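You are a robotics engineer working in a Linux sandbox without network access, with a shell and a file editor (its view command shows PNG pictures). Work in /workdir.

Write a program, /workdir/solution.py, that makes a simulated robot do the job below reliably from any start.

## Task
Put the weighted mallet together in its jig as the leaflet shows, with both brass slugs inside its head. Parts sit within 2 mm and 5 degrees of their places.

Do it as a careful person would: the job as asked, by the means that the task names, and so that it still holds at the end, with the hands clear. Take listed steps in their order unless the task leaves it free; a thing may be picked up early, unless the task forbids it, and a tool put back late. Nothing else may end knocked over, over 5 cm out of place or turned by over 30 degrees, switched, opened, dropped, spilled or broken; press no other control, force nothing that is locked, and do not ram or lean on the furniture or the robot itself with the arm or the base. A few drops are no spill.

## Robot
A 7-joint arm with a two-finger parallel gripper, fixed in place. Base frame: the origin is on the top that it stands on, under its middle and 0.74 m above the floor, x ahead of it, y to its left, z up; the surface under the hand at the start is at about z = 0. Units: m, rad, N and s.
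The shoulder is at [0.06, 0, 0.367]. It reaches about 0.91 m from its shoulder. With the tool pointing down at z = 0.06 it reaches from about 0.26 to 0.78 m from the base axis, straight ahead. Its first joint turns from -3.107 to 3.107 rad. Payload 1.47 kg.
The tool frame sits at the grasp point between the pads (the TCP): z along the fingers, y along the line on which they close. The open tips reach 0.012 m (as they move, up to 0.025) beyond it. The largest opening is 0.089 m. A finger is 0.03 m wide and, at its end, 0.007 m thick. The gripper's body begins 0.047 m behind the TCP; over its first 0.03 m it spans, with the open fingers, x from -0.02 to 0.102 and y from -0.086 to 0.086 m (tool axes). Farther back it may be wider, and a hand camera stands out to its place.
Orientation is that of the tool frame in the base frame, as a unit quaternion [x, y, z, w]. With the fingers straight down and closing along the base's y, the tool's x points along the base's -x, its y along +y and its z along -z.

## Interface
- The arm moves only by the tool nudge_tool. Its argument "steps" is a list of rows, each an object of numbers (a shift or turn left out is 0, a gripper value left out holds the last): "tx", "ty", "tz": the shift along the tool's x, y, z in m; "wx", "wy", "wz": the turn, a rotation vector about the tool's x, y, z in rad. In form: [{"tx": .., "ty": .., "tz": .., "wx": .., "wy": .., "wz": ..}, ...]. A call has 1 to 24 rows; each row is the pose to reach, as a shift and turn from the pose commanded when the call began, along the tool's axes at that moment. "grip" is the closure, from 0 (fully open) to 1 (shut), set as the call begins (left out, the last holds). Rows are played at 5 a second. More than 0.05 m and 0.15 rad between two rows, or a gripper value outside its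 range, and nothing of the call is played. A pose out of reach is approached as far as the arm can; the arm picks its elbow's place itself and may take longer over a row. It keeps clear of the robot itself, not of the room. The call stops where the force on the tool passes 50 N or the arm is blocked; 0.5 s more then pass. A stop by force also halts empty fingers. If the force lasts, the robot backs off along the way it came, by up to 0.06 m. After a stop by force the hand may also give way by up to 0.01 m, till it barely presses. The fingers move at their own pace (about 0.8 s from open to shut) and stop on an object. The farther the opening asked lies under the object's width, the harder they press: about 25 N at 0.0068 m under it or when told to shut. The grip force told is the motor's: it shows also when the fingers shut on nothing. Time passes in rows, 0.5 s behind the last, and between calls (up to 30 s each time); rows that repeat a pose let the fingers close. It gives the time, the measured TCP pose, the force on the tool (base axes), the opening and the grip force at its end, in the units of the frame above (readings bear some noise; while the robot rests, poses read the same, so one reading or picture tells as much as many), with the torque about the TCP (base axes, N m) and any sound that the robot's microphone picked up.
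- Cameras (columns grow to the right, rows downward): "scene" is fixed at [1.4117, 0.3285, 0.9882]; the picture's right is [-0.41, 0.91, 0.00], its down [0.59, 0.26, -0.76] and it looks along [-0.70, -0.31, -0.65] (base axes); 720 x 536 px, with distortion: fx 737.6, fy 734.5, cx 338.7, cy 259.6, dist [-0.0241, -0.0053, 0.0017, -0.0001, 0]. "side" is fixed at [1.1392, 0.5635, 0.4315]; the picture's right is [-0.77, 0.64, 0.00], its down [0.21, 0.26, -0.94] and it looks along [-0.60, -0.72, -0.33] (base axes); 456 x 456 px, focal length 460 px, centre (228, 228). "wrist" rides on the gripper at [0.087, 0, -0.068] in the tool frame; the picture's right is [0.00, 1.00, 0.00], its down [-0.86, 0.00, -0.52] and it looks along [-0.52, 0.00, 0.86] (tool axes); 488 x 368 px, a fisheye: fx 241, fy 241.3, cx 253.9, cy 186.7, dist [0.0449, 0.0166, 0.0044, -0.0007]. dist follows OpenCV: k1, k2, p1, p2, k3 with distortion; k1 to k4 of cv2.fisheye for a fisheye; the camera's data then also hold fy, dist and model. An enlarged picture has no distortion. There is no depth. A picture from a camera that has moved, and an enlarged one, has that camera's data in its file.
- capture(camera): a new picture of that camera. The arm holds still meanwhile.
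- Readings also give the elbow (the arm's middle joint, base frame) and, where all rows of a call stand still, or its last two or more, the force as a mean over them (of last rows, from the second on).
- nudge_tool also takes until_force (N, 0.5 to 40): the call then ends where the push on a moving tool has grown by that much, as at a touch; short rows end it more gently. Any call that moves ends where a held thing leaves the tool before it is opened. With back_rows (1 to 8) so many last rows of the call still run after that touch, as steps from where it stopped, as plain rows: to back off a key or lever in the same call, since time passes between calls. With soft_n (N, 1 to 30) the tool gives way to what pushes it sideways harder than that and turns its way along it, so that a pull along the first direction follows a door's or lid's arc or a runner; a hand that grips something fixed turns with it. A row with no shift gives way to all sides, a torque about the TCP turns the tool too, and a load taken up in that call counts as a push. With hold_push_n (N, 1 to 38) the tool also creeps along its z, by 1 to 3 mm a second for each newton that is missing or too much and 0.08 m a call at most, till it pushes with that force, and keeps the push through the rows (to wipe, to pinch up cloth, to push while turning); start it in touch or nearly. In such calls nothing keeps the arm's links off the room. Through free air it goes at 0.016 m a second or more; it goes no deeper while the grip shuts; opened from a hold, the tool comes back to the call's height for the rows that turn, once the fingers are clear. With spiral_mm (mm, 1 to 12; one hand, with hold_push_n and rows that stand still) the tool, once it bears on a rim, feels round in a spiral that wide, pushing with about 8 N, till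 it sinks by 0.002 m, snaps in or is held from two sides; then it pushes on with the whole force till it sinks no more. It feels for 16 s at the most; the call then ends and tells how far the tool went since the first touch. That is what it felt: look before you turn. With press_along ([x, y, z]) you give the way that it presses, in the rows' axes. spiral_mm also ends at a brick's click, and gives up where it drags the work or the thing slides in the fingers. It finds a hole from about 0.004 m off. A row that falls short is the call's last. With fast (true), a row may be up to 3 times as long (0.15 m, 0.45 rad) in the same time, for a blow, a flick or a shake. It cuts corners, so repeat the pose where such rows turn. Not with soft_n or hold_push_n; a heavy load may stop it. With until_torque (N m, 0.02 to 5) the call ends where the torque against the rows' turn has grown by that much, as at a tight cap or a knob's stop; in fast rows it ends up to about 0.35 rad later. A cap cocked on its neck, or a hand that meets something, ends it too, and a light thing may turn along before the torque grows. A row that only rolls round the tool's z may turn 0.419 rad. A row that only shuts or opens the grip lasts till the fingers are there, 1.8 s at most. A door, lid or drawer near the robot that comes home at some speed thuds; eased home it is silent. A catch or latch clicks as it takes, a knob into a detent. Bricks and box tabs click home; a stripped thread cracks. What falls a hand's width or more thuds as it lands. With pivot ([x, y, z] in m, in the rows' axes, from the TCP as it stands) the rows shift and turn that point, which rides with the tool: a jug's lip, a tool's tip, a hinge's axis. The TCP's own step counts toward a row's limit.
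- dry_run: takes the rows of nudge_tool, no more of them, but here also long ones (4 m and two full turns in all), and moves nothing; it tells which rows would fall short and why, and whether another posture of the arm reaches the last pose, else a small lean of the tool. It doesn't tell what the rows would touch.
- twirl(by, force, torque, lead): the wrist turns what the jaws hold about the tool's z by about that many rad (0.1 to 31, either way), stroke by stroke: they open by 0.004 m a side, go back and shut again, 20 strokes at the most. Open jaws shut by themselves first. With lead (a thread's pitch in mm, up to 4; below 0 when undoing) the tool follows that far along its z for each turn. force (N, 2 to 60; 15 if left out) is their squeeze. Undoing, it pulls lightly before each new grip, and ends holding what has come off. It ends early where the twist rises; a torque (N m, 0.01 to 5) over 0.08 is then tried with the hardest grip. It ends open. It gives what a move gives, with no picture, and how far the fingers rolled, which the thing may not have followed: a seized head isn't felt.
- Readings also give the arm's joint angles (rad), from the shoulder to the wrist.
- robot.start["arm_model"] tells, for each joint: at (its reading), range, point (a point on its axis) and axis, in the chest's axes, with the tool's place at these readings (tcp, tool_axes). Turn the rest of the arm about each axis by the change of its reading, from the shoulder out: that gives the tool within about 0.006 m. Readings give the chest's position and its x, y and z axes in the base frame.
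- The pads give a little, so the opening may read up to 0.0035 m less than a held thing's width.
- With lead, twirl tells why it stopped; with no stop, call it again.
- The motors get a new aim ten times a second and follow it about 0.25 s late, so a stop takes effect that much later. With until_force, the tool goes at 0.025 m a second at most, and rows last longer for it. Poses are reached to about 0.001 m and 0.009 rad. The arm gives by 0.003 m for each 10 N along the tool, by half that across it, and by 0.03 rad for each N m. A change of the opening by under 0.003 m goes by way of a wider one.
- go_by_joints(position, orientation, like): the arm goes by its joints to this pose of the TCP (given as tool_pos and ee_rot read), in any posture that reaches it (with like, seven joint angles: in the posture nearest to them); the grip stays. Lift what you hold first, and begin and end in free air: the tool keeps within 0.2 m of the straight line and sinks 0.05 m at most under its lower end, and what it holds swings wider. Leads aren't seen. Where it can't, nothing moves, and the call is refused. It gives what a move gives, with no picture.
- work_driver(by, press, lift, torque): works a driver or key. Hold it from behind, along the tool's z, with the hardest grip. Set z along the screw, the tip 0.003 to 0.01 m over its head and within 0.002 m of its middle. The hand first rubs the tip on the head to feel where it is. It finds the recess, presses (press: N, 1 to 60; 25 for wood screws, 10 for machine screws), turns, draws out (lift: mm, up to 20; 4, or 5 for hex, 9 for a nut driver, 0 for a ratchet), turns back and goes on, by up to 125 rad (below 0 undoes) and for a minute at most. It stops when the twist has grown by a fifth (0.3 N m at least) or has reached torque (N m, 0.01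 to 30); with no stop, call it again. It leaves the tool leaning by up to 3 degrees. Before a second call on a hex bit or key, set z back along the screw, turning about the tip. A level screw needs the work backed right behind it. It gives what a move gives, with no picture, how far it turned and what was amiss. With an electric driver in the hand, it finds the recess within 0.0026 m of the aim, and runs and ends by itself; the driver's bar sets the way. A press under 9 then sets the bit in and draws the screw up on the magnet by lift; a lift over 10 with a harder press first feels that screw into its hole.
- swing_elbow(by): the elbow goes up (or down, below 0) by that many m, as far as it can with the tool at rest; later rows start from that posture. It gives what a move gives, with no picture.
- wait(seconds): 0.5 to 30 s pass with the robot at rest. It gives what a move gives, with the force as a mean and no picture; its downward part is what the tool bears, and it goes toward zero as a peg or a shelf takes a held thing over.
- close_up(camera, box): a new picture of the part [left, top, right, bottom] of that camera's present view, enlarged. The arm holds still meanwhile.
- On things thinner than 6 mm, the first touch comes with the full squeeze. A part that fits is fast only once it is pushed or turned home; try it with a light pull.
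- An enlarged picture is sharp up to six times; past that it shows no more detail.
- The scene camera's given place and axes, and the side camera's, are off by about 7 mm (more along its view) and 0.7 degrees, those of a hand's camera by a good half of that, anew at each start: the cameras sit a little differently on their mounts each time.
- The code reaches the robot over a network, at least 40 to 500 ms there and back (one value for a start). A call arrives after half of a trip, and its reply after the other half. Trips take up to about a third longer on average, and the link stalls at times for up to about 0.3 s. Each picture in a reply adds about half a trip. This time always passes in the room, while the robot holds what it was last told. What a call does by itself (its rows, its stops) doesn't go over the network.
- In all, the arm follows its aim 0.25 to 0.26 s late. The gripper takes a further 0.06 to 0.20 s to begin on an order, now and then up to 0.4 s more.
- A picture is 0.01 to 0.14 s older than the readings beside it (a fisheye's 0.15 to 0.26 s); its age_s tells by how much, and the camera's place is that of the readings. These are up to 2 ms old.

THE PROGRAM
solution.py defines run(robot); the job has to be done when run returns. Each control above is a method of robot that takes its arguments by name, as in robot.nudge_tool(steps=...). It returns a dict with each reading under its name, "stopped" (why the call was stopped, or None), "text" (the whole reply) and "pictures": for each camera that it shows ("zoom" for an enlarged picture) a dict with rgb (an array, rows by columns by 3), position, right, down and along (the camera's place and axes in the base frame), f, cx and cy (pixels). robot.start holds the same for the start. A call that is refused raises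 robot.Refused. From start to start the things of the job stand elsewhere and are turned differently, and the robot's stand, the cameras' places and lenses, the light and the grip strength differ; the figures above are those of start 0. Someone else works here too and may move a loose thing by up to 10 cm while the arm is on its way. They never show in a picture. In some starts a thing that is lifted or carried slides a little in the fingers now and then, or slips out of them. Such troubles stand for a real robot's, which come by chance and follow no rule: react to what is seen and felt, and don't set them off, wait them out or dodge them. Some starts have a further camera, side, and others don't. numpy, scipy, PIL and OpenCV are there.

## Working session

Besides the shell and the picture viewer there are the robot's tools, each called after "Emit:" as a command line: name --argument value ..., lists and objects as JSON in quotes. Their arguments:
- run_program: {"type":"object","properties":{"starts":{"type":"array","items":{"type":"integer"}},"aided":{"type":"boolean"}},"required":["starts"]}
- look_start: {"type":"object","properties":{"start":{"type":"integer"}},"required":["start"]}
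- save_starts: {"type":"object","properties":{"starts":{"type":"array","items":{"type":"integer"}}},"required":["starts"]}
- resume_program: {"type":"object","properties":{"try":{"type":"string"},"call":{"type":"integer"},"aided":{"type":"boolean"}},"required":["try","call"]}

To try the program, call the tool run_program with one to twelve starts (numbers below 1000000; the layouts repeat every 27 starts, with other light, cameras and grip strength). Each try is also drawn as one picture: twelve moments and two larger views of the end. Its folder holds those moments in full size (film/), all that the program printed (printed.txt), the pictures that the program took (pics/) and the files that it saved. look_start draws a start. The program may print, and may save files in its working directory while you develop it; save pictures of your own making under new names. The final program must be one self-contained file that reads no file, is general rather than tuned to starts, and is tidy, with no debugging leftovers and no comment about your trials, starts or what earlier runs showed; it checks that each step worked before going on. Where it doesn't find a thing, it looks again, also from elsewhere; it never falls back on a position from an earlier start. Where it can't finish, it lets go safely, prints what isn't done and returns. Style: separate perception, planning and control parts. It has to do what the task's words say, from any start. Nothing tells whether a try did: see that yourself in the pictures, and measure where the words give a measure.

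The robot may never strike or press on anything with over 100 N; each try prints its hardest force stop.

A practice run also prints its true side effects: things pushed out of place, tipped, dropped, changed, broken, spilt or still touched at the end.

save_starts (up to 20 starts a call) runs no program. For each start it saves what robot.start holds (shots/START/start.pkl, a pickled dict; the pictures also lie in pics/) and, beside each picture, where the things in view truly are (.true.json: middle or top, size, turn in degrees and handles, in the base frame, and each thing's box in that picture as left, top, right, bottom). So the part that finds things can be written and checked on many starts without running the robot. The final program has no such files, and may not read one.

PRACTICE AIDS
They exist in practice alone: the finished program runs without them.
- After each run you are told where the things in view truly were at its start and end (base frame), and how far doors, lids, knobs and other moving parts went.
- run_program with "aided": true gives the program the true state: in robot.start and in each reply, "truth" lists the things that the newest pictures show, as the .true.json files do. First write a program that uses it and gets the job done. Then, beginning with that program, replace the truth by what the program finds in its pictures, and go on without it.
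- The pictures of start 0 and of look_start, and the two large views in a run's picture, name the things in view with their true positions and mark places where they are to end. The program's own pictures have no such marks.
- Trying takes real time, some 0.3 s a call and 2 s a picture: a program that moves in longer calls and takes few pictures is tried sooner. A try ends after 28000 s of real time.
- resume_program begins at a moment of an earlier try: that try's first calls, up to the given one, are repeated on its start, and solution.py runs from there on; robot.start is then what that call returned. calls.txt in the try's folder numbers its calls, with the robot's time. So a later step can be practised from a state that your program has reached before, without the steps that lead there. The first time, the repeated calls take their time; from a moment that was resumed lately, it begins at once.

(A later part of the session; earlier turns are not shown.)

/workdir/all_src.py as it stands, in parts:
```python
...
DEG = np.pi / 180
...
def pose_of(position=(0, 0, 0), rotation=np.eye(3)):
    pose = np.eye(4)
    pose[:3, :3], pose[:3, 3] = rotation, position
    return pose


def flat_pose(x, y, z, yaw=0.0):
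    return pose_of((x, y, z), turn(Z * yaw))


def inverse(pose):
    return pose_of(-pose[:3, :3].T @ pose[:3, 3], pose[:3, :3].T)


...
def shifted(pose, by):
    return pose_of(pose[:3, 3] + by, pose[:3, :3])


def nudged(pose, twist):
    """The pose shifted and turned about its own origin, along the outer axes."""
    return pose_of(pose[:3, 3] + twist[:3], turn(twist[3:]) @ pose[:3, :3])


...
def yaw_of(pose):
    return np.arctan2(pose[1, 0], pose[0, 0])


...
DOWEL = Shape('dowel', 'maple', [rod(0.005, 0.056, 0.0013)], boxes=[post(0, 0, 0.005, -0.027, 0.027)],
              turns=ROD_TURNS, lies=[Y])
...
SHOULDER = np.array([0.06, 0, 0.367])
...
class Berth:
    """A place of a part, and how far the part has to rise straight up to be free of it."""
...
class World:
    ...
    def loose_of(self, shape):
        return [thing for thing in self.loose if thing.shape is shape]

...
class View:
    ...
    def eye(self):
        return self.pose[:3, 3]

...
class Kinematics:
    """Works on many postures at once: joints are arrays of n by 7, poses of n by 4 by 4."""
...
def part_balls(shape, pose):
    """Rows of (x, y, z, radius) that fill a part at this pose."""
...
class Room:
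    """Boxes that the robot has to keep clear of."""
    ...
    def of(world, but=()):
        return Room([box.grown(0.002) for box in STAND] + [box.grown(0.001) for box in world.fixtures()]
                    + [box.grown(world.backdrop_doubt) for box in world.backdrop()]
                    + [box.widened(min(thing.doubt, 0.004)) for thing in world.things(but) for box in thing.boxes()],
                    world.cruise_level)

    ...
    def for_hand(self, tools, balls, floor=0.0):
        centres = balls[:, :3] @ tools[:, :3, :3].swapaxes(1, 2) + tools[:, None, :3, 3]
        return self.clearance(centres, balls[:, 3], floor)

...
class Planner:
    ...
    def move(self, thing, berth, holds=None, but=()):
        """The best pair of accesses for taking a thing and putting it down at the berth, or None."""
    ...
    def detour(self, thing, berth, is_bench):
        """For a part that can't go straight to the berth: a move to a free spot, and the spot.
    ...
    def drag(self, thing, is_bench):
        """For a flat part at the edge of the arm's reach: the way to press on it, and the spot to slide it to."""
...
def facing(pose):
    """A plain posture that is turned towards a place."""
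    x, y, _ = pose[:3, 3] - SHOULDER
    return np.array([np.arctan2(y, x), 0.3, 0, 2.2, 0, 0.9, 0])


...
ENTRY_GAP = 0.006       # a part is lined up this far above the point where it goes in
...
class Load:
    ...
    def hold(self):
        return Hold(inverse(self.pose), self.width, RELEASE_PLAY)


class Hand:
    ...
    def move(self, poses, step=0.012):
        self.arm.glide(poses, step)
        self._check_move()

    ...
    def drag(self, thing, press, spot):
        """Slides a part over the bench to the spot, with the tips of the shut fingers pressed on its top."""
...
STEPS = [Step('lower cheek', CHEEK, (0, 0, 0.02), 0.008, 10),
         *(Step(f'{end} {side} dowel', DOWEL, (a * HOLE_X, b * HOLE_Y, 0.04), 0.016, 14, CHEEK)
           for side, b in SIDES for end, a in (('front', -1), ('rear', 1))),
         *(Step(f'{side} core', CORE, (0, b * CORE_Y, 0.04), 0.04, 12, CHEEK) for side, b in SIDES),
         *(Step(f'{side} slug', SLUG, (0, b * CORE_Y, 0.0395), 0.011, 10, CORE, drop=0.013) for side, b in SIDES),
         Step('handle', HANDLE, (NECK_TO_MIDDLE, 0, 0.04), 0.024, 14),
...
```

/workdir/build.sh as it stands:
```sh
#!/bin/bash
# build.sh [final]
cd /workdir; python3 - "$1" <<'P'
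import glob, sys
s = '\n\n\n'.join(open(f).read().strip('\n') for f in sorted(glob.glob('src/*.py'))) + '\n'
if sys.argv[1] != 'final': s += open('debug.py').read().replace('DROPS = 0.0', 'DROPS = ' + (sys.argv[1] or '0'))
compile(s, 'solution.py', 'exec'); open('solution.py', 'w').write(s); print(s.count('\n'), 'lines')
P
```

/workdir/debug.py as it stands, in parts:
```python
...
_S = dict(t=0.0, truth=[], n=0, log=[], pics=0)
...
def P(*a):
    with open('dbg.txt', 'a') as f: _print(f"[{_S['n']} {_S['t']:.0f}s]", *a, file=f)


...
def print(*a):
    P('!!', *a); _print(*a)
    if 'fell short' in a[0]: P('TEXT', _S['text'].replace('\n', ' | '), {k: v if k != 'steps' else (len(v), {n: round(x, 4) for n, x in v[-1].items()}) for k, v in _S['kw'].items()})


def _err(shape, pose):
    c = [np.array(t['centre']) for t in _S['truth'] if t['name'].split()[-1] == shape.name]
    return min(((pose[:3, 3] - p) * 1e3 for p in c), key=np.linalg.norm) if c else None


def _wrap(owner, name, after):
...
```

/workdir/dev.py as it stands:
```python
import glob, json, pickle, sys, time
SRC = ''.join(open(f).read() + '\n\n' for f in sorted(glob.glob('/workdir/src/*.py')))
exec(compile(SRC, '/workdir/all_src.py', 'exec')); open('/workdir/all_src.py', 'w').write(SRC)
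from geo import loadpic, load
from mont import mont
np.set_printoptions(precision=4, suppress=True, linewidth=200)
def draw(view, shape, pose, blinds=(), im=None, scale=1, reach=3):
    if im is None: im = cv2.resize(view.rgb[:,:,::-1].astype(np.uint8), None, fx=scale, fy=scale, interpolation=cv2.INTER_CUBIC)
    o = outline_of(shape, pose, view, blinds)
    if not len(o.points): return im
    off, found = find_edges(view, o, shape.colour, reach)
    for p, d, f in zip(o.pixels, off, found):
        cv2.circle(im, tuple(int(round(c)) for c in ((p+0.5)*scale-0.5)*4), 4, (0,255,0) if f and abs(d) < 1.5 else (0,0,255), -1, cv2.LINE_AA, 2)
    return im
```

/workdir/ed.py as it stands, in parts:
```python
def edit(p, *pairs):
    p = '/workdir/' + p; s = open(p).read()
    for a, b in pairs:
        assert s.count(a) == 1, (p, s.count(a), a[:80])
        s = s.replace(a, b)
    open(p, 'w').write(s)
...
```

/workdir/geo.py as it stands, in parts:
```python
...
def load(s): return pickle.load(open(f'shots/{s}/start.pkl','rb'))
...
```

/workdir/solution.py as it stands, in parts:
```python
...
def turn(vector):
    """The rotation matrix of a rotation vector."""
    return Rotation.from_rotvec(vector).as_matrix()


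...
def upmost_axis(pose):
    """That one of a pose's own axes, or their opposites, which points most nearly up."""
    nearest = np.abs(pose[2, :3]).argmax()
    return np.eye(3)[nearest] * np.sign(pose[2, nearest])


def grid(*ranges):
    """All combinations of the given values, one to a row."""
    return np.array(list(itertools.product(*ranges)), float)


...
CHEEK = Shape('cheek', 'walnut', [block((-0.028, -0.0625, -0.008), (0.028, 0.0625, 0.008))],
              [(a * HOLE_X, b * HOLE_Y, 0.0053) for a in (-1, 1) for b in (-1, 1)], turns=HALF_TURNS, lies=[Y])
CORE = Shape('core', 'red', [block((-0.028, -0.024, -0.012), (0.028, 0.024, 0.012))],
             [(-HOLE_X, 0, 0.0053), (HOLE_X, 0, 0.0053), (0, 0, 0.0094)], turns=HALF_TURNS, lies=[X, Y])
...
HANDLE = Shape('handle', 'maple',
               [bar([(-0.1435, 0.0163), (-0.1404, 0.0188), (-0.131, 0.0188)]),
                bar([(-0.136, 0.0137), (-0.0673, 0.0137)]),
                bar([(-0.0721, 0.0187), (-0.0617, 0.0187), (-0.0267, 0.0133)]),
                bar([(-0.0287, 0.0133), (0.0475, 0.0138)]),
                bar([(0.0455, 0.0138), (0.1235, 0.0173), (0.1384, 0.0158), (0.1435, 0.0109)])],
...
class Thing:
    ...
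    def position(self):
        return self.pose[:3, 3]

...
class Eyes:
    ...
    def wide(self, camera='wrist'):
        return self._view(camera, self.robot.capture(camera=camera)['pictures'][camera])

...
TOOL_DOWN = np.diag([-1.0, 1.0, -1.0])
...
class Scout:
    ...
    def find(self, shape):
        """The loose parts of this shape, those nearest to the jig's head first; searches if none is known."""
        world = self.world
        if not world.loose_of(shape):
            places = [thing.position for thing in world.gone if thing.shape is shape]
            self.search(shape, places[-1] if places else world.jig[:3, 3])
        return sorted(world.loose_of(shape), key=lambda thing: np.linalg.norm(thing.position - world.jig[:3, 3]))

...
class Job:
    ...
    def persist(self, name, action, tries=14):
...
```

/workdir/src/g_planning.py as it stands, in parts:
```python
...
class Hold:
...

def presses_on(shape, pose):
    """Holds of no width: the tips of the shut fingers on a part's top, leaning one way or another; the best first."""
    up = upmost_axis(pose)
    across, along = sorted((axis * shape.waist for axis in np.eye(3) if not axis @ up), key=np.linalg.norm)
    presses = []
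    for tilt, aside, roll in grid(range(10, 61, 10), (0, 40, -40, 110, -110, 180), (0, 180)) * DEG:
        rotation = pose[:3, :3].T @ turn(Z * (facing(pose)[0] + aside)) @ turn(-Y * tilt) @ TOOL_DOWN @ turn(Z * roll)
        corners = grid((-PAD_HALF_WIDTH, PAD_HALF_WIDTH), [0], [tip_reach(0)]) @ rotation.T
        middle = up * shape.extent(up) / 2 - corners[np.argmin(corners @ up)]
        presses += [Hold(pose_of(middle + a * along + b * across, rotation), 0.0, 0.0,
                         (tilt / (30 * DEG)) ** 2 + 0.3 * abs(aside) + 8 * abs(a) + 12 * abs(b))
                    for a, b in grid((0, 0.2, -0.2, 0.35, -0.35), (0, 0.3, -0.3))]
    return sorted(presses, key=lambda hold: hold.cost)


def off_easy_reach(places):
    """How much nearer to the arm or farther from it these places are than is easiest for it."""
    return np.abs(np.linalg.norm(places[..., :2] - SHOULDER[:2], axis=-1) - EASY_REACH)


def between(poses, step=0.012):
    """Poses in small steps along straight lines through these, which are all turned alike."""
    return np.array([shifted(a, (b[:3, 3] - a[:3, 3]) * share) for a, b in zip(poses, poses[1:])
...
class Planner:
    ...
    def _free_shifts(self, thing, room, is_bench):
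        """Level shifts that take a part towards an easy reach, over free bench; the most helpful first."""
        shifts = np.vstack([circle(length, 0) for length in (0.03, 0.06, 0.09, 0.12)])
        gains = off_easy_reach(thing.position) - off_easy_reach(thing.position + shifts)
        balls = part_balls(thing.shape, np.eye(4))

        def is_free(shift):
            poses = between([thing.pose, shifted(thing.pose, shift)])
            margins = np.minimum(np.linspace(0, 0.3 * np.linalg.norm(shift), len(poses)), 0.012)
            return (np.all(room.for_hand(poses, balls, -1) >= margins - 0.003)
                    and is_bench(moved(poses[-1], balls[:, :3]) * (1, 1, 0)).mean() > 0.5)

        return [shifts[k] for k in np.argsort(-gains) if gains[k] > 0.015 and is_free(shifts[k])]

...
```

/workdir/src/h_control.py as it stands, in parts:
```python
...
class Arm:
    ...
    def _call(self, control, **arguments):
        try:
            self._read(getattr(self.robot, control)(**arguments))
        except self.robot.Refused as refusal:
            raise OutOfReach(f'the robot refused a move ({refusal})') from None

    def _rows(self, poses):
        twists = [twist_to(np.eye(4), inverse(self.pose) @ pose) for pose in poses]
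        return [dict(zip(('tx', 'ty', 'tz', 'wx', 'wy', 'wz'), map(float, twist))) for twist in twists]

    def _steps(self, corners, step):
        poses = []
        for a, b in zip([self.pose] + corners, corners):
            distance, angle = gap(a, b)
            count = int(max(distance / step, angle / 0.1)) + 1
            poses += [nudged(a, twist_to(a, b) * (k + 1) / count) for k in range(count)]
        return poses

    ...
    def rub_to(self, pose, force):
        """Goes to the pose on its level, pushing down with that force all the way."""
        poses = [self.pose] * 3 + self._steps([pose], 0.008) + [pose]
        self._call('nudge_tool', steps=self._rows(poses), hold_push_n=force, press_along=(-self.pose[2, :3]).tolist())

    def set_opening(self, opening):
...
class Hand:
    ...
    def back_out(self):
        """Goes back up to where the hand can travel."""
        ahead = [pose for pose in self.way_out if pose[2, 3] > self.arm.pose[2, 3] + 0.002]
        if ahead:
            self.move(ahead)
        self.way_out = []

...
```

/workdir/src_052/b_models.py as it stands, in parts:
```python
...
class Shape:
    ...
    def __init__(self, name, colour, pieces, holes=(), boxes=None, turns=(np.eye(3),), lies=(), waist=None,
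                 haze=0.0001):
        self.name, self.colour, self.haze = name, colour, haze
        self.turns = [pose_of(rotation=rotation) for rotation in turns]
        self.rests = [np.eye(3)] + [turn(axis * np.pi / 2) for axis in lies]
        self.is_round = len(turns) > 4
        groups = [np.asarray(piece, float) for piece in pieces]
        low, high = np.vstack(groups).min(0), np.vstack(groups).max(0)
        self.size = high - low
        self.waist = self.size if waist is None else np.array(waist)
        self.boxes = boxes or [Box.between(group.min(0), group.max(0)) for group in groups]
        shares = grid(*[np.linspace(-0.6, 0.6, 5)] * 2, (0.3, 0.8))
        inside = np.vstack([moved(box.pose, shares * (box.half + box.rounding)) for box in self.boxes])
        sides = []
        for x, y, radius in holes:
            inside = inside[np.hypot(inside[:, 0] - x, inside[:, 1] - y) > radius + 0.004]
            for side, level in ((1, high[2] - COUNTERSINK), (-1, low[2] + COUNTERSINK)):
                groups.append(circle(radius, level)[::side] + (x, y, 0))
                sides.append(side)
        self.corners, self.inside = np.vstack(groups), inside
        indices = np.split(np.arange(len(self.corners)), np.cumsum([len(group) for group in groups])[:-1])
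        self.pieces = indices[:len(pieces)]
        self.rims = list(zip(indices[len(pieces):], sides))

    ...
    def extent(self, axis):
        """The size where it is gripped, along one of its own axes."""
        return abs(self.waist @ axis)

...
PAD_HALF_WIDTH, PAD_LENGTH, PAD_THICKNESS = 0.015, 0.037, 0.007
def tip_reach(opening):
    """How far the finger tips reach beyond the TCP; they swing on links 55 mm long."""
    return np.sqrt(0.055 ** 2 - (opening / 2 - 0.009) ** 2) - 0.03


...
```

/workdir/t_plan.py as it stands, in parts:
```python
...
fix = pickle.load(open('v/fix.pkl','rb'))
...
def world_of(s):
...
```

```bash
cd /workdir && nproc && cat > t_mc.py <<'P'
import os
os.environ['OMP_NUM_THREADS'] = os.environ['OPENBLAS_NUM_THREADS'] = '1'
from t_plan import *
from multiprocessing import Pool
for s, (x, y, a) in {20: (.274, -.32, 90), 21: (.52, .225, 180), 22: (.225, -.37, 90), 23: (.52, -.175, 180), 24: (.491, .173, -135), 25: (.52, .125, 180), 26: (.47, -.225, 180)}.items():
    j = flat_pose(x, y, 0, a * DEG); fix[s] = (j, j @ flat_pose(.1, .33, 0, 0))
BENCH = lambda p: np.ones(len(p), bool)
def chain(P, W, th, berth):
    tag = ''
    for _ in range(6):
        plan = P.move(th, berth)
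        if plan: return tag + 'ok'
        press, spot = P.drag(th, BENCH)
        if press: tag += 'drag '; th.pose = spot.pose; continue
        plan, spot = P.detour(th, berth, BENCH)
        if plan: tag += 'via' + 'R' * (not plan[0].hold.is_square) + ' '; th.pose = spot.pose; continue
        break
    return tag + 'FAIL'
def job(arg):
    s, seed = arg
    st = load(s); W = world_of(s); P = Planner(Kinematics(st), W); rng = np.random.default_rng(1000 * seed + s); out = []
    for step in STEPS:
        shape = step.shape; c = sorted(W.loose_of(shape), key=lambda t: np.linalg.norm(t.position - W.jig[:3, 3]))
        if not c: continue
        th = c[0]; goal = W.jig @ pose_of(step.place); berth = Berth(shifted(goal, Z * step.drop), step.depth + ENTRY_GAP); home = th.pose
        if shape is not DOWEL:
            room = Room.of(W, but=[th])
            for _ in range(50 if seed else 0):
                a = rng.uniform(0, 2 * np.pi); pose = nudged(home, np.r_[rng.uniform(.03, .1) * np.array([np.cos(a), np.sin(a), 0]), 0, 0, rng.uniform(-np.pi, np.pi) if seed % 2 else rng.uniform(-.17, .17)])
                if room.for_hand(pose[None], part_balls(shape, np.eye(4)), -1)[0] > 0.004: th.pose = pose; break
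            at = th.pose; t0 = time.time(); tag = chain(P, W, th, berth)
            out.append((s, seed, shape.name, tag, at, time.time() - t0, Room.of(W, but=[th]).for_hand(at[None], part_balls(shape, np.eye(4)), -1)[0], (inverse(W.jig) @ at)[:2, 3]))
        W.loose.remove(th); th.pose = goal; W.built.append(th)
    return out
if __name__ == '__main__':
    seeds = [int(a) for a in sys.argv[1:]]
    with Pool(int(os.environ.get('N', 4))) as pool: R = sum(pool.map(job, [(s, k) for k in seeds for s in range(27)], 1), [])
    pickle.dump(R, open('v/mc.pkl', 'wb'))
    import collections; print(collections.Counter((r[2], r[3]) for r in R))
    for s, k, n, tag, at, t, clear, j in R:
        if 'FAIL' in tag or 'R' in tag: print(s, k, n, tag, at[:2, 3].round(3), 'r %.3f' % np.hypot(*(at[:2, 3] - SHOULDER[:2])), 'yaw %.0f' % ((yaw_of(at) - facing(at)[0]) / DEG % 180), 'clear %.3f' % clear, 'jig', j.round(2), 't %.0f' % t)
P
time N=$(nproc) timeout 570 python3 t_mc.py 0
```

```text
2
Counter({('core', 'ok'): 54, ('slug', 'ok'): 54, ('cheek', 'ok'): 52, ('handle', 'ok'): 26, ('cheek', 'drag ok'): 2, ('handle', 'drag ok'): 1})
real	3m8.026s
user	5m54.265s
sys	0m0.456s
```

```bash
cd /workdir && (N=2 nohup python3 t_mc.py 1 2 3 4 > v/mc1.txt 2>&1 &) ; cat >> debug.py <<'P'
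_wrap(Planner, 'drag', lambda r, p, thing, *a: P('  drag plan', thing.shape.name, thing.position[:2] * 1e3, r[0] and ('to', r[1].pose[:2, 3] * 1e3, 'cost %.1f' % r[0].hold.cost), 'cpu %.0f' % _S['cpu']))
_wrap(Hand, 'drag', lambda r, h, thing, *a: P('dragged', thing.shape.name, thing.position[:2] * 1e3))
P
cat > exp_drag.py <<'P'

def _exp(robot):
    job = Job(robot); job.persist('jig', job.scout.survey, tries=3)
    w, hand = job.world, job.hand
    for shape in (HANDLE, CORE, CORE, CHEEK):
        thing = max(job.scout.find(shape), key=lambda t: np.linalg.norm(t.position))
        press, spot = job.planner.drag(thing, job.eyes.is_bench)
        if not press: continue
        yaw = yaw_of(thing.pose)
        hand.drag(thing, press, spot)
        job.eyes.wide()
        P('RESULT', shape.name, 'err', _err(shape, thing.pose), 'yaw was %.0f' % (yaw / DEG), [(t['centre'], t['yaw'], t.get('tilt')) for t in _S['truth'] if shape.name in t['name']])
_run = _exp
P
./build.sh 0 && cat exp_drag.py >> solution.py
```

```text
2719 lines
```

Emit:
run_program --starts '[22,23,24,17]' --aided true

```text
start 22: the program ran to its end; ended at 115 s after 66 calls; force stops 0; side effects: none; picture: runs/055_start22/film.png
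truly, at the start (base frame, m): mallet cheek middle [0.389, -0.431, 0.008], turned -5.0 degrees; mallet cheek middle [0.432, -0.688, 0.008], turned -105.0 degrees; mallet core middle [0.296, -0.765, 0.012], turned -111.0 degrees; brass slug middle [0.064, -0.259, 0.012], turned 114.0 degrees; mallet core middle [0.308, -0.495, 0.012], turned 74.0 degrees; brass slug middle [0.311, -0.047, 0.012], turned -123.0 degrees; maple dowel middle [0.24, -0.004, 0.033], turned 82.0 degrees; maple dowel middle [0.246, 0.038, 0.033], turned 82.0 degrees; maple dowel middle [0.251, 0.079, 0.033], turned 82.0 degrees; maple dowel middle [0.257, 0.121, 0.033], turned 82.0 degrees; mallet handle middle [0.142, -0.602, 0.012], turned 55.0 degrees; mallet leaflet middle [-0.08, -0.376, 0.133], turned 92.0 degrees
truly, at the end (base frame, m): mallet cheek middle [0.389, -0.431, 0.008], turned -5.0 degrees; mallet cheek middle [0.373, -0.585, 0.008], turned -104.0 degrees; mallet core middle [0.267, -0.652, 0.012], turned -101.0 degrees; brass slug middle [0.064, -0.259, 0.012], turned 114.0 degrees; mallet core middle [0.308, -0.495, 0.012], turned 74.0 degrees; brass slug middle [0.311, -0.047, 0.012], turned -123.0 degrees; maple dowel middle [0.24, -0.004, 0.033], turned 82.0 degrees; maple dowel middle [0.246, 0.038, 0.033], turned 82.0 degrees; maple dowel middle [0.251, 0.079, 0.033], turned 82.0 degrees; maple dowel middle [0.257, 0.121, 0.033], turned 82.0 degrees; mallet handle middle [0.142, -0.602, 0.012], turned 55.0 degrees

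start 23: the program ran to its end; ended at 135 s after 82 calls; force stops 0; side effects: none; picture: runs/055_start23/film.png
truly, at the start (base frame, m): mallet cheek middle [0.437, 0.051, 0.008], turned -139.0 degrees; mallet cheek middle [0.694, 0.051, 0.008], turned -68.0 degrees; mallet core middle [0.718, -0.129, 0.012], turned 104.0 degrees; brass slug middle [0.162, 0.0, 0.012], turned -99.0 degrees; mallet core middle [0.849, -0.156, 0.012], turned -101.0 degrees; brass slug middle [0.284, -0.31, 0.012], turned 65.0 degrees; maple dowel middle [0.154, -0.216, 0.033], turned -168.0 degrees; maple dowel middle [0.113, -0.225, 0.033], turned -168.0 degrees; maple dowel middle [0.072, -0.234, 0.033], turned -168.0 degrees; maple dowel middle [0.031, -0.243, 0.033], turned -168.0 degrees; mallet handle middle [0.783, -0.306, 0.012], turned -173.0 degrees; mallet leaflet middle [0.398, -0.492, 0.133], turned 171.0 degrees; dowel rack middle [0.093, -0.23, 0.011], turned -168.0 degrees
truly, at the end (base frame, m): mallet cheek middle [0.437, 0.051, 0.008], turned -139.0 degrees; mallet cheek middle [0.694, 0.051, 0.008], turned -68.0 degrees; mallet core middle [0.718, -0.129, 0.012], turned 104.0 degrees; brass slug middle [0.162, 0.0, 0.012], turned -99.0 degrees; mallet core middle [0.632, -0.185, 0.012], turned -92.0 degrees; brass slug middle [0.284, -0.31, 0.012], turned 65.0 degrees; maple dowel middle [0.154, -0.216, 0.033], turned -168.0 degrees; maple dowel middle [0.113, -0.225, 0.033], turned -168.0 degrees; maple dowel middle [0.072, -0.234, 0.033], turned -168.0 degrees; maple dowel middle [0.031, -0.243, 0.033], turned -168.0 degrees; mallet handle middle [0.663, -0.306, 0.012], turned -174.0 degrees; mallet leaflet middle [0.398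, -0.492, 0.133], turned 171.0 degrees

start 24: the program ran to its end; ended at 117 s after 77 calls; force stops 1, the hardest at 50 N; side effects: none; picture: runs/055_start24/film.png
truly, at the start (base frame, m): mallet cheek middle [0.544, 0.284, 0.008], turned 43.0 degrees; mallet cheek middle [0.511, 0.49, 0.008], turned -30.0 degrees; mallet core middle [0.666, 0.472, 0.012], turned -135.0 degrees; brass slug middle [0.493, -0.056, 0.012], turned 65.0 degrees; mallet core middle [0.63, 0.372, 0.012], turned 92.0 degrees; brass slug middle [0.159, 0.063, 0.012], turned -167.0 degrees; maple dowel middle [0.216, -0.04, 0.033], turned -104.0 degrees; maple dowel middle [0.206, -0.08, 0.033], turned -104.0 degrees; maple dowel middle [0.196, -0.121, 0.033], turned -104.0 degrees; maple dowel middle [0.186, -0.162, 0.033], turned -104.0 degrees; mallet handle middle [0.78, 0.316, 0.012], turned 68.0 degrees; mallet leaflet middle [0.724, -0.085, 0.133], turned -137.0 degrees
truly, at the end (base frame, m): mallet cheek middle [0.544, 0.284, 0.008], turned 43.0 degrees; mallet cheek middle [0.511, 0.49, 0.008], turned -30.0 degrees; mallet core middle [0.549, 0.419, 0.012], turned -132.0 degrees; brass slug middle [0.493, -0.056, 0.012], turned 65.0 degrees; mallet core middle [0.63, 0.372, 0.012], turned 92.0 degrees; brass slug middle [0.159, 0.063, 0.012], turned -167.0 degrees; maple dowel middle [0.216, -0.04, 0.033], turned -104.0 degrees; maple dowel middle [0.206, -0.08, 0.033], turned -104.0 degrees; maple dowel middle [0.196, -0.121, 0.033], turned -104.0 degrees; maple dowel middle [0.186, -0.162, 0.033], turned -104.0 degrees; mallet handle middle [0.678, 0.256, 0.012], turned 68.0 degrees

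start 17: the program ran to its end; ended at 74 s after 52 calls; force stops 0; side effects: none; picture: runs/055_start17/film.png
truly, at the start (base frame, m): mallet cheek middle [0.29, -0.164, 0.008], turned 54.0 degrees; mallet cheek middle [0.626, -0.165, 0.008], turned 107.0 degrees; mallet core middle [0.795, -0.364, 0.012], turned -75.0 degrees; brass slug middle [0.401, 0.074, 0.012], turned 83.0 degrees; mallet core middle [0.69, -0.273, 0.012], turned -151.0 degrees; brass slug middle [0.364, 0.234, 0.012], turned -155.0 degrees; maple dowel middle [0.249, 0.103, 0.033], turned 119.0 degrees; maple dowel middle [0.229, 0.14, 0.033], turned 119.0 degrees; maple dowel middle [0.209, 0.177, 0.033], turned 119.0 degrees; maple dowel middle [0.188, 0.214, 0.033], turned 119.0 degrees; mallet handle middle [0.593, -0.467, 0.012], turned 121.0 degrees; mallet leaflet middle [0.248, -0.395, 0.133], turned 143.0 degrees
truly, at the end (base frame, m): mallet cheek middle [0.29, -0.164, 0.008], turned 54.0 degrees; mallet cheek middle [0.626, -0.165, 0.008], turned 107.0 degrees; mallet core middle [0.795, -0.364, 0.012], turned -75.0 degrees; brass slug middle [0.401, 0.074, 0.012], turned 83.0 degrees; mallet core middle [0.69, -0.273, 0.012], turned -151.0 degrees; brass slug middle [0.364, 0.234, 0.012], turned -155.0 degrees; maple dowel middle [0.249, 0.103, 0.033], turned 119.0 degrees; maple dowel middle [0.229, 0.14, 0.033], turned 119.0 degrees; maple dowel middle [0.209, 0.177, 0.033], turned 119.0 degrees; maple dowel middle [0.188, 0.214, 0.033], turned 119.0 degrees; mallet handle middle [0.649, -0.488, 0.012], turned 120.0 degrees; mallet leaflet middle [0.248, -0.395, 0.133], turned 143.0 degrees
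```

```bash
cd /workdir && for s in 22 23 24 17; do echo == $s; sed -n '/drag plan/,$p' runs/055_start$s/dbg.txt | cut -c1-230; done; tail -20 runs/055_start17/dbg.txt | cut -c1-200
```

```text
== 22
[42 68s]   drag plan handle [ 143.6 -601.8] None cpu 0
[42 68s]   drag plan core [ 294.9 -765.4] ('to', array([ 263.8, -649.5]), 'cost 1.0') cpu 1
[47 76s]   measure True sup 0.99 n 134 e [ 0.3 -0.1 -0. ]
[51 85s]    stop nudge_tool stopped in row 10: the force on the tool changed by as much as was asked; the commanded pose now lies on the row's line, as far along as the tool got F [0.4, 0.1, -0.6]
[53 92s] dragged core [ 266.4 -650.7]
[54 92s] RESULT core err [-0.6  1.3 -0. ] yaw was 71 [([0.267, -0.652, 0.012], -101.0, 0), ([0.308, -0.495, 0.012], 74.0, 0)]
[54 92s]   drag plan core [ 266.4 -650.7] None cpu 0
[54 92s]   drag plan cheek [ 433.3 -687.9] ('to', array([ 373.3, -584. ]), 'cost 1.0') cpu 1
[59 98s]   measure True sup 0.97 n 298 e [ 0.7  0.4 -0. ]
[63 107s]    stop nudge_tool stopped in row 7: the force on the tool changed by as much as was asked; the commanded pose now lies on the row's line, as far along as the tool got F [-0.9, 0.7, 0.7]
[65 114s] dragged cheek [ 375.  -585.5]
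[66 114s] RESULT cheek err [ 2.  -0.5 -0. ] yaw was 75 [([0.389, -0.431, 0.008], -5.0, 0), ([0.373, -0.585, 0.008], -104.0, 0)]
[66 114s] end real 178 cpu 33
== 23
[46 66s]   drag plan handle [ 784.9 -305.8] ('to', array([ 664.9, -305.8]), 'cost 1.0') cpu 1
[51 75s]   measure True sup 0.96 n 146 e [ 0.4  1.4 -0. ]
[55 84s]    stop nudge_tool stopped in row 6: the force on the tool changed by as much as was asked; the commanded pose now lies on the row's line, as far along as the tool got F [0.3, 0.0, 0.5]
[57 91s] dragged handle [ 667. -305.]
[58 91s] RESULT handle err [ 4.  1. -0.] yaw was -173 [([0.663, -0.306, 0.012], -174.0, 0)]
[58 91s]   drag plan core [ 848.7 -154.5] ('to', array([ 744.8, -214.5]), 'cost 1.0') cpu 1
[63 97s]   measure True sup 0.98 n 199 e [-1.1  0.4 -0. ]
[67 107s]    stop nudge_tool stopped in row 10: the force on the tool changed by as much as was asked; the commanded pose now lies on the row's line, as far along as the tool got F [0.0, -0.2, -0.3]
[69 114s] dragged core [ 744.5 -215.1]
[70 114s] RESULT core err [-1.5  0.9 -0. ] yaw was 79 [([0.718, -0.129, 0.012], 104.0, 0), ([0.746, -0.216, 0.012], -98.0, 0)]
[70 114s]   drag plan core [ 744.5 -215.1] ('to', array([ 628.5, -184.1]), 'cost 0.4') cpu 1
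[75 119s]   measure True sup 1.00 n 281 e [-0.8  0.5 -0. ]
[79 128s]    stop nudge_tool stopped in row 9: the force on the tool changed by as much as was asked; the commanded pose now lies on the row's line, as far along as the tool got F [0.0, -0.3, -0.2]
[81 135s] dragged core [ 630.3 -184.8]
[82 135s] RESULT core err [-1.7  0.2 -0. ] yaw was 79 [([0.718, -0.129, 0.012], 104.0, 0), ([0.632, -0.185, 0.012], -92.0, 0)]
[82 135s]   drag plan cheek [693.9  52.5] None cpu 0
[82 135s] end real 201 cpu 39
== 24
[41 59s]   drag plan handle [780.7 316.5] ('to', array([676.8, 256.5]), 'cost 1.0') cpu 1
[46 66s]   measure True sup 0.62 n 195 e [-0.6 -0.1 -0. ]
[50 74s]    stop nudge_tool stopped in row 6: the force on the tool changed by as much as was asked; the commanded pose now lies on the row's line, as far along as the tool got F [-0.5, -1.4, -0.3]
[52 81s] dragged handle [679.1 257. ]
[53 81s] RESULT handle err [ 1.1  1.  -0. ] yaw was 68 [([0.678, 0.256, 0.012], 68.0, 0)]
[53 81s]   drag plan core [665.9 472.6] ('to', array([579. , 449.3]), 'cost 1.0') cpu 1
[58 86s]   measure True sup 0.82 n 120 e [-1.  -0.9 -0. ]
[62 94s]    stop nudge_tool stopped in row 9: the force on the tool changed by as much as was asked; the commanded pose now lies on the row's line, as far along as the tool got F [0.8, 0.3, 0.9]
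[63 97s]    stop nudge_tool stopped in row 11: the force on the tool passed its limit at 50 N (the readings are from after the stop); the commanded pose is now the measured one F [-0.7, -0.4, 1.7]
[64 99s] dragged core [621.2 459.3]
[65 99s] RESULT core err [-2.8 -1.7 -0. ] yaw was 45 [([0.624, 0.461, 0.012], -130.0, 0), ([0.63, 0.372, 0.012], 92.0, 0)]
[65 99s]   drag plan core [621.2 459.3] ('to', array([543.3, 414.3]), 'cost 0.4') cpu 1
[70 103s]   measure True sup 0.99 n 223 e [ 0.1  0.  -0. ]
[74 111s]    stop nudge_tool stopped in row 9: the force on the tool changed by as much as was asked; the commanded pose now lies on the row's line, as far along as the tool got F [0.7, -0.8, -0.3]
[76 117s] dragged core [547.8 417.1]
[77 117s] RESULT core err [-1.2 -1.9 -0. ] yaw was 45 [([0.549, 0.419, 0.012], -132.0, 0), ([0.63, 0.372, 0.012], 92.0, 0)]
[77 117s]   drag plan cheek [511.8 490.4] None cpu 0
[77 117s] end real 182 cpu 34
== 17
[43 59s]   drag plan handle [ 592.3 -468.7] ('to', array([ 507.4, -383.9]), 'cost 0.4') cpu 1
[48 66s]   measure True sup 0.99 n 171 e [-0.3  0.5 -0. ]
[52 74s] CRASH Traceback (most recent call last):
  File "solution.py", line 2714, in run
    try: _run(_Spy(robot))
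         ~~~~^^^^^^^^^^^^^
  File "solution.py", line 2729, in _exp
    hand.drag(thing, press, spot)
    ~~~~~~~~~^^^^^^^^^^^^^^^^^^^^
  File "solution.py", line 2631, in new
    t = _time.process_time(); r = old(*a, **k); _S['cpu'] = _time.process_time() - t
                                  ~~~^^^^^^^^^
  File "solution.py", line 2100, in drag
    raise Trouble(f'the fingers did not come down on the {thing.shape.name}')
<run_path>.Trouble: the fingers did not come down on the handle

[52 74s] end real 140 cpu 31
[35 48s] sight True sup 0.96 n 227 [-1.3  0.3  3.2  6.5  1.1 -1. ] jig [ 456.2 -138.3] 135.01 doubt 0.9
[39 54s] sight True sup 0.80 n 270 [-1.4  0.5  3.3  7.   1.  -2.5] jig [ 456.3 -138.3] 135.09 doubt 0.8
[43 59s] sight True sup 0.97 n 247 [-1.4  0.5  3.1  7.1  1.  -2.5] jig [ 456.3 -138.2] 135.09 doubt 0.7
[43 59s]   drag plan handle [ 592.3 -468.7] ('to', array([ 507.4, -383.9]), 'cost 0.4') cpu 1
[48 66s]   measure True sup 0.99 n 171 e [-0.3  0.5 -0. ]
[52 74s] CRASH Traceback (most recent call last):
  File "solution.py", line 2714, in run
    try: _run(_Spy(robot))
         ~~~~^^^^^^^^^^^^^
  File "solution.py", line 2729, in _exp
    hand.drag(thing, press, spot)
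    ~~~~~~~~~^^^^^^^^^^^^^^^^^^^^
  File "solution.py", line 2631, in new
    t = _time.process_time(); r = old(*a, **k); _S['cpu'] = _time.process_time() - t
                                  ~~~^^^^^^^^^
  File "solution.py", line 2100, in drag
    raise Trouble(f'the fingers did not come down on the {thing.shape.name}')
<run_path>.Trouble: the fingers did not come down on the handle

[52 74s] end real 140 cpu 31
```

```bash
cd /workdir && ls runs/055_start24/film runs/055_start24/pics | tr '\n' ' '; sed -n 55,70p runs/055_start24/calls.txt | tr '\n' '|'; cat v/mc1.txt
```

```text
runs/055_start24/film: 00_0s.png 01_15s.png 02_22s.png 03_35s.png 04_53s.png 05_63s.png 06_68s.png 07_81s.png 08_92s.png 09_102s.png 10_108s.png 11_117s.png  runs/055_start24/pics: 000_scene.json 000_scene.png 000_side.json 000_side.png 000_wrist.json 000_wrist.png 005_wrist.json 005_wrist.png 006_zoom.json 006_zoom.png 007_zoom.json 007_zoom.png 008_zoom.json 008_zoom.png 009_zoom.json 009_zoom.png 010_zoom.json 010_zoom.png 012_zoom.json 012_zoom.png 013_zoom.json 013_zoom.png 014_zoom.json 014_zoom.png 019_wrist.json 019_wrist.png 020_zoom.json 020_zoom.png 021_zoom.json 021_zoom.png 026_wrist.json 026_wrist.png 027_zoom.json 027_zoom.png 028_zoom.json 028_zoom.png 033_wrist.json 033_wrist.png 034_zoom.json 034_zoom.png 038_wrist.json 038_wrist.png 039_zoom.json 039_zoom.png 043_wrist.json 043_wrist.png 044_zoom.json 044_zoom.png 048_wrist.json 048_wrist.png 049_zoom.json 049_zoom.png 054_wrist.json 054_wrist.png 055_zoom.json 055_zoom.png 065_wrist.json 065_wrist.png 069_wrist.json 069_wrist.png 070_zoom.json 070_zoom.png 080_wrist.json 080_wrist.png 085_wrist.json 085_wrist.png 086_zoom.json 086_zoom.png 095_wrist.json 095_wrist.png 55 84.5 s go_by_joints|56 85.5 s wait|57 85.6 s capture|58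 85.9 s close_up|59 86.2 s dry_run|60 88.0 s nudge_tool|61 91.6 s nudge_tool|62 94.0 s nudge_tool|63 96.7 s nudge_tool|64 99.0 s nudge_tool|65 99.1 s capture|66 100.7 s nudge_tool|67 101.8 s go_by_joints|68 102.9 s wait|69 102.9 s capture|70 103.5 s close_up|
```

View /workdir/runs/055_start24/film.png

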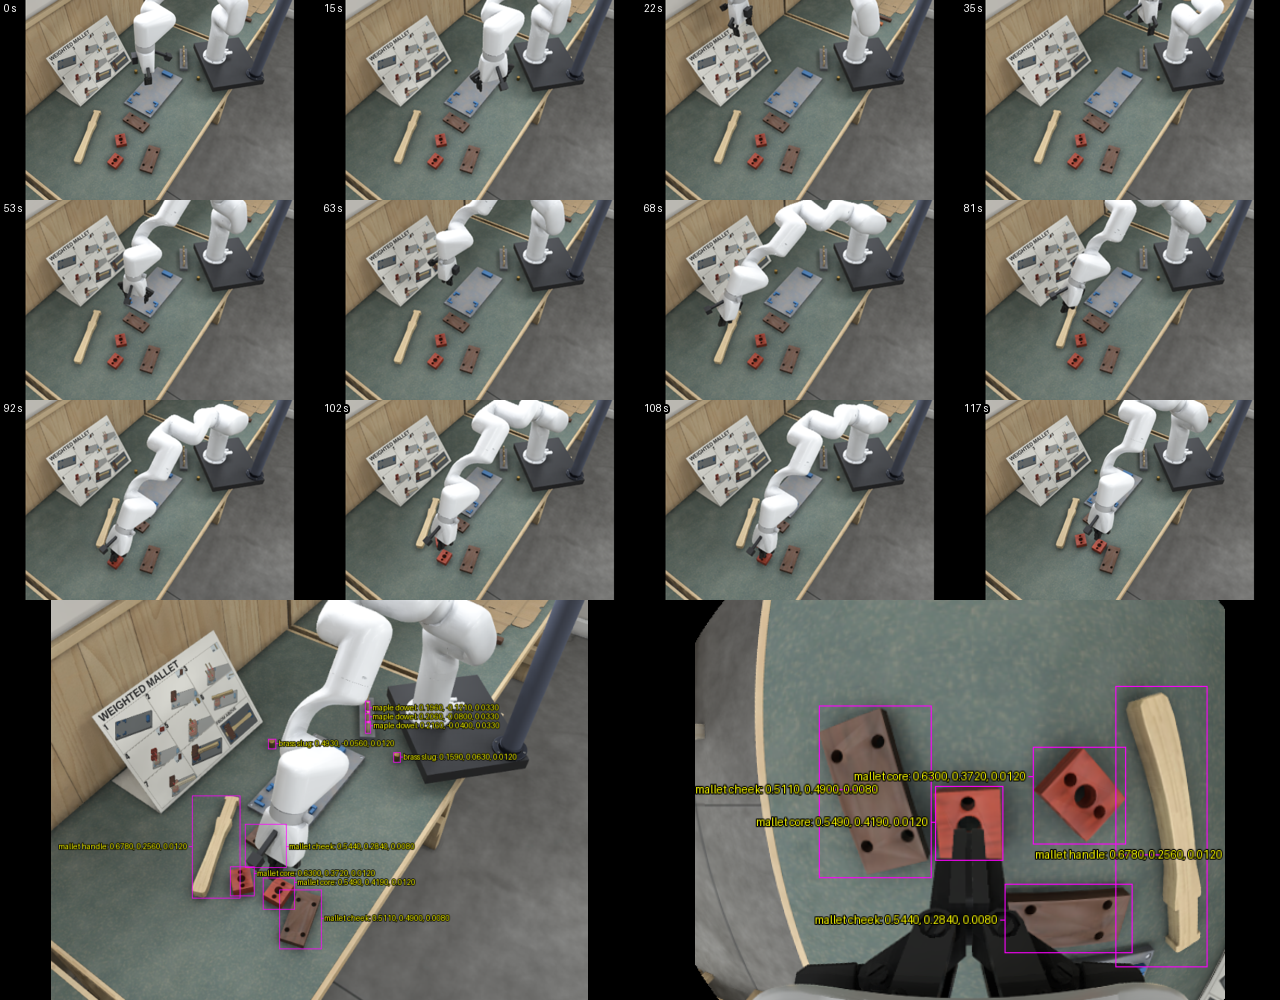

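```bash
cd /workdir && python3 - <<'P'
from ed import edit
edit('src/b_models.py', ("        self.name, self.colour, self.haze = name, colour, haze\n", "        self.name, self.colour, self.holes, self.haze = name, colour, holes, haze\n"))
s = open('src/g_planning.py').read()
a, b = s.index('def presses_on('), s.index('def off_easy_reach(')
s = s[:a] + '''def presses_on(shape, pose):
    """Holds of no width: the tips of the shut fingers on a part's top, clear of its holes; the best first.

    A press near the edge that faces the arm may tip the part, so that comes last.
    """
    up, outward = upmost_axis(pose), facing(pose)[0]
    across, along = sorted((axis * shape.waist for axis in np.eye(3) if not axis @ up), key=np.linalg.norm)
    points = [up * shape.extent(up) / 2 + a * along + b * across
              for a, b in grid((0, 0.2, -0.2, 0.35, -0.35), (0, 0.3, -0.3))]
    points = [point for point in points if all(np.hypot(*point[:2] - hole[:2]) > hole[2] + 0.004 for hole in shape.holes)]
    leads = np.maximum(-np.array(points) @ pose[:3, :3].T @ turn(Z * outward) @ X, 0)
    presses = []
    for tilt, aside, roll in grid(range(10, 61, 10), (0, 40, -40, 110, -110, 180), (0, 180)) * DEG:
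        rotation = pose[:3, :3].T @ turn(Z * (outward + aside)) @ turn(-Y * tilt) @ TOOL_DOWN @ turn(Z * roll)
        corners = grid((-PAD_HALF_WIDTH, PAD_HALF_WIDTH), [0], [tip_reach(0)]) @ rotation.T
        presses += [Hold(pose_of(point - corners[np.argmin(corners @ up)], rotation), 0.0, 0.0,
                         (tilt / (30 * DEG)) ** 2 + 0.3 * abs(aside) + 100 * (lead + np.linalg.norm(np.cross(point, up))))
                    for point, lead in zip(points, leads)]
    return sorted(presses, key=lambda hold: hold.cost)


''' + s[b:]
s = s.replace("for length in (0.03, 0.06, 0.09, 0.12)]", "for length in (0.03, 0.06, 0.09)]")
open('src/g_planning.py', 'w').write(s)
edit('src/h_control.py', ('''        """Goes to the pose on its level, pushing down with that force all the way."""
        poses = [self.pose] * 3 + self._steps([pose], 0.008) + [pose]
        self._call('nudge_tool', steps=self._rows(poses), hold_push_n=force, press_along=(-self.pose[2, :3]).tolist())
''', '''        """Goes to the pose on its level, pushing down with that force all the way; stops if it snags."""
        poses = [self.pose] * 3 + self._steps([pose], 0.005) + [pose]
        self._call('nudge_tool', steps=self._rows(poses), hold_push_n=force, until_force=3 * force,
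                   press_along=(-self.pose[2, :3]).tolist())
'''))
P
cat > exp_drag.py <<'P'

def _exp(robot):
    job = Job(robot); job.persist('jig', job.scout.survey, tries=3)
    w, hand = job.world, job.hand
    globals()['EASY_REACH'] = 0.3
    for shape in (CORE, HANDLE, CHEEK, CORE, CORE, HANDLE, CORE, CORE):
      try:
        hand.back_out()
        thing = max(job.scout.find(shape), key=lambda t: np.linalg.norm(t.position))
        press, spot = job.planner.drag(thing, job.eyes.is_bench)
        if not press: continue
        yaw = yaw_of(thing.pose)
        hand.drag(thing, press, spot)
        job.eyes.wide()
        P('RESULT', shape.name, 'err', _err(shape, thing.pose), 'yaw was %.0f' % (yaw / DEG), [(t['centre'], t['yaw'], t.get('tilt')) for t in _S['truth'] if shape.name in t['name']])
      except Trouble as t: P('TROUBLE', t)
_run = _exp
P
./build.sh 0 && cat exp_drag.py >> solution.py; cat v/mc1.txt
```

```text
2726 lines
```

Emit:
run_program --starts '[24,23,9]' --aided true

```text
start 24: the program ran to its end; ended at 203 s after 128 calls; force stops 0; side effects: none; picture: runs/056_start24/film.png
truly, at the start (base frame, m): mallet cheek middle [0.544, 0.284, 0.008], turned 43.0 degrees; mallet cheek middle [0.511, 0.49, 0.008], turned -30.0 degrees; mallet core middle [0.666, 0.472, 0.012], turned -135.0 degrees; brass slug middle [0.493, -0.056, 0.012], turned 65.0 degrees; mallet core middle [0.63, 0.372, 0.012], turned 92.0 degrees; brass slug middle [0.159, 0.063, 0.012], turned -167.0 degrees; maple dowel middle [0.216, -0.04, 0.033], turned -104.0 degrees; maple dowel middle [0.206, -0.08, 0.033], turned -104.0 degrees; maple dowel middle [0.196, -0.121, 0.033], turned -104.0 degrees; maple dowel middle [0.186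, -0.162, 0.033], turned -104.0 degrees; mallet handle middle [0.78, 0.316, 0.012], turned 68.0 degrees; mallet leaflet middle [0.724, -0.085, 0.133], turned -137.0 degrees
truly, at the end (base frame, m): mallet cheek middle [0.544, 0.284, 0.008], turned 43.0 degrees; mallet cheek middle [0.449, 0.427, 0.008], turned -30.0 degrees; mallet core middle [0.55, 0.417, 0.012], turned -140.0 degrees; brass slug middle [0.493, -0.056, 0.012], turned 65.0 degrees; mallet core middle [0.624, 0.341, 0.012], turned 91.0 degrees; brass slug middle [0.159, 0.063, 0.012], turned -167.0 degrees; maple dowel middle [0.216, -0.04, 0.033], turned -104.0 degrees; maple dowel middle [0.206, -0.08, 0.033], turned -104.0 degrees; maple dowel middle [0.196, -0.121, 0.033], turned -104.0 degrees; maple dowel middle [0.186, -0.162, 0.033], turned -104.0 degrees; mallet handle middle [0.658, 0.196, 0.012], turned 66.0 degrees

start 23: the program ran to its end; ended at 243 s after 141 calls; force stops 1, the hardest at 50 N; side effects: none; picture: runs/056_start23/film.png
truly, at the start (base frame, m): mallet cheek middle [0.437, 0.051, 0.008], turned -139.0 degrees; mallet cheek middle [0.694, 0.051, 0.008], turned -68.0 degrees; mallet core middle [0.718, -0.129, 0.012], turned 104.0 degrees; brass slug middle [0.162, 0.0, 0.012], turned -99.0 degrees; mallet core middle [0.849, -0.156, 0.012], turned -101.0 degrees; brass slug middle [0.284, -0.31, 0.012], turned 65.0 degrees; maple dowel middle [0.154, -0.216, 0.033], turned -168.0 degrees; maple dowel middle [0.113, -0.225, 0.033], turned -168.0 degrees; maple dowel middle [0.072, -0.234, 0.033], turned -168.0 degrees; maple dowel middle [0.031, -0.243, 0.033], turned -168.0 degrees; mallet handle middle [0.783, -0.306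, 0.012], turned -173.0 degrees; mallet leaflet middle [0.398, -0.492, 0.133], turned 171.0 degrees; dowel rack middle [0.093, -0.23, 0.011], turned -168.0 degrees
truly, at the end (base frame, m): mallet cheek middle [0.437, 0.051, 0.008], turned -139.0 degrees; mallet cheek middle [0.607, 0.051, 0.008], turned -69.0 degrees; mallet core middle [0.665, -0.114, 0.012], turned 106.0 degrees; brass slug middle [0.162, 0.0, 0.012], turned -99.0 degrees; mallet core middle [0.66, -0.019, 0.012], turned -90.0 degrees; brass slug middle [0.284, -0.31, 0.012], turned 65.0 degrees; maple dowel middle [0.154, -0.216, 0.033], turned -168.0 degrees; maple dowel middle [0.113, -0.225, 0.033], turned -168.0 degrees; maple dowel middle [0.072, -0.234, 0.033], turned -168.0 degrees; maple dowel middle [0.031, -0.243, 0.033], turned -168.0 degrees; mallet handle middle [0.611, -0.284, 0.012], turned -173.0 degrees

start 9: the program ran to its end; ended at 181 s after 96 calls; force stops 0; side effects: none; picture: runs/056_start9/film.png
truly, at the start (base frame, m): mallet cheek middle [0.321, 0.306, 0.008], turned -117.0 degrees; mallet cheek middle [0.564, 0.294, 0.008], turned -170.0 degrees; mallet core middle [0.653, 0.132, 0.012], turned -178.0 degrees; brass slug middle [0.213, -0.001, 0.012], turned -75.0 degrees; mallet core middle [0.872, 0.105, 0.012], turned 65.0 degrees; brass slug middle [-0.101, 0.224, 0.012], turned -109.0 degrees; maple dowel middle [0.121, 0.266, 0.033], turned 146.0 degrees; maple dowel middle [0.086, 0.289, 0.033], turned 146.0 degrees; maple dowel middle [0.052, 0.313, 0.033], turned 146.0 degrees; maple dowel middle [0.017, 0.336, 0.033], turned 146.0 degrees; mallet handle middle [0.655, 0.025, 0.012], turned 177.0 degrees; dowel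 rack middle [0.069, 0.301, 0.011], turned 146.0 degrees
truly, at the end (base frame, m): mallet cheek middle [0.321, 0.306, 0.008], turned -117.0 degrees; mallet cheek middle [0.523, 0.22, 0.008], turned -158.0 degrees; mallet core middle [0.653, 0.132, 0.012], turned -178.0 degrees; brass slug middle [0.213, -0.001, 0.012], turned -75.0 degrees; mallet core middle [0.76, 0.106, 0.012], turned 60.0 degrees; brass slug middle [-0.101, 0.224, 0.012], turned -109.0 degrees; maple dowel middle [0.121, 0.266, 0.033], turned 146.0 degrees; maple dowel middle [0.086, 0.289, 0.033], turned 146.0 degrees; maple dowel middle [0.052, 0.313, 0.033], turned 146.0 degrees; maple dowel middle [0.017, 0.336, 0.033], turned 146.0 degrees; mallet handle middle [0.636, 0.046, 0.012], turned 176.0 degrees; mallet leaflet middle [0.392, -0.146, 0.133], turned -176.0 degrees
```

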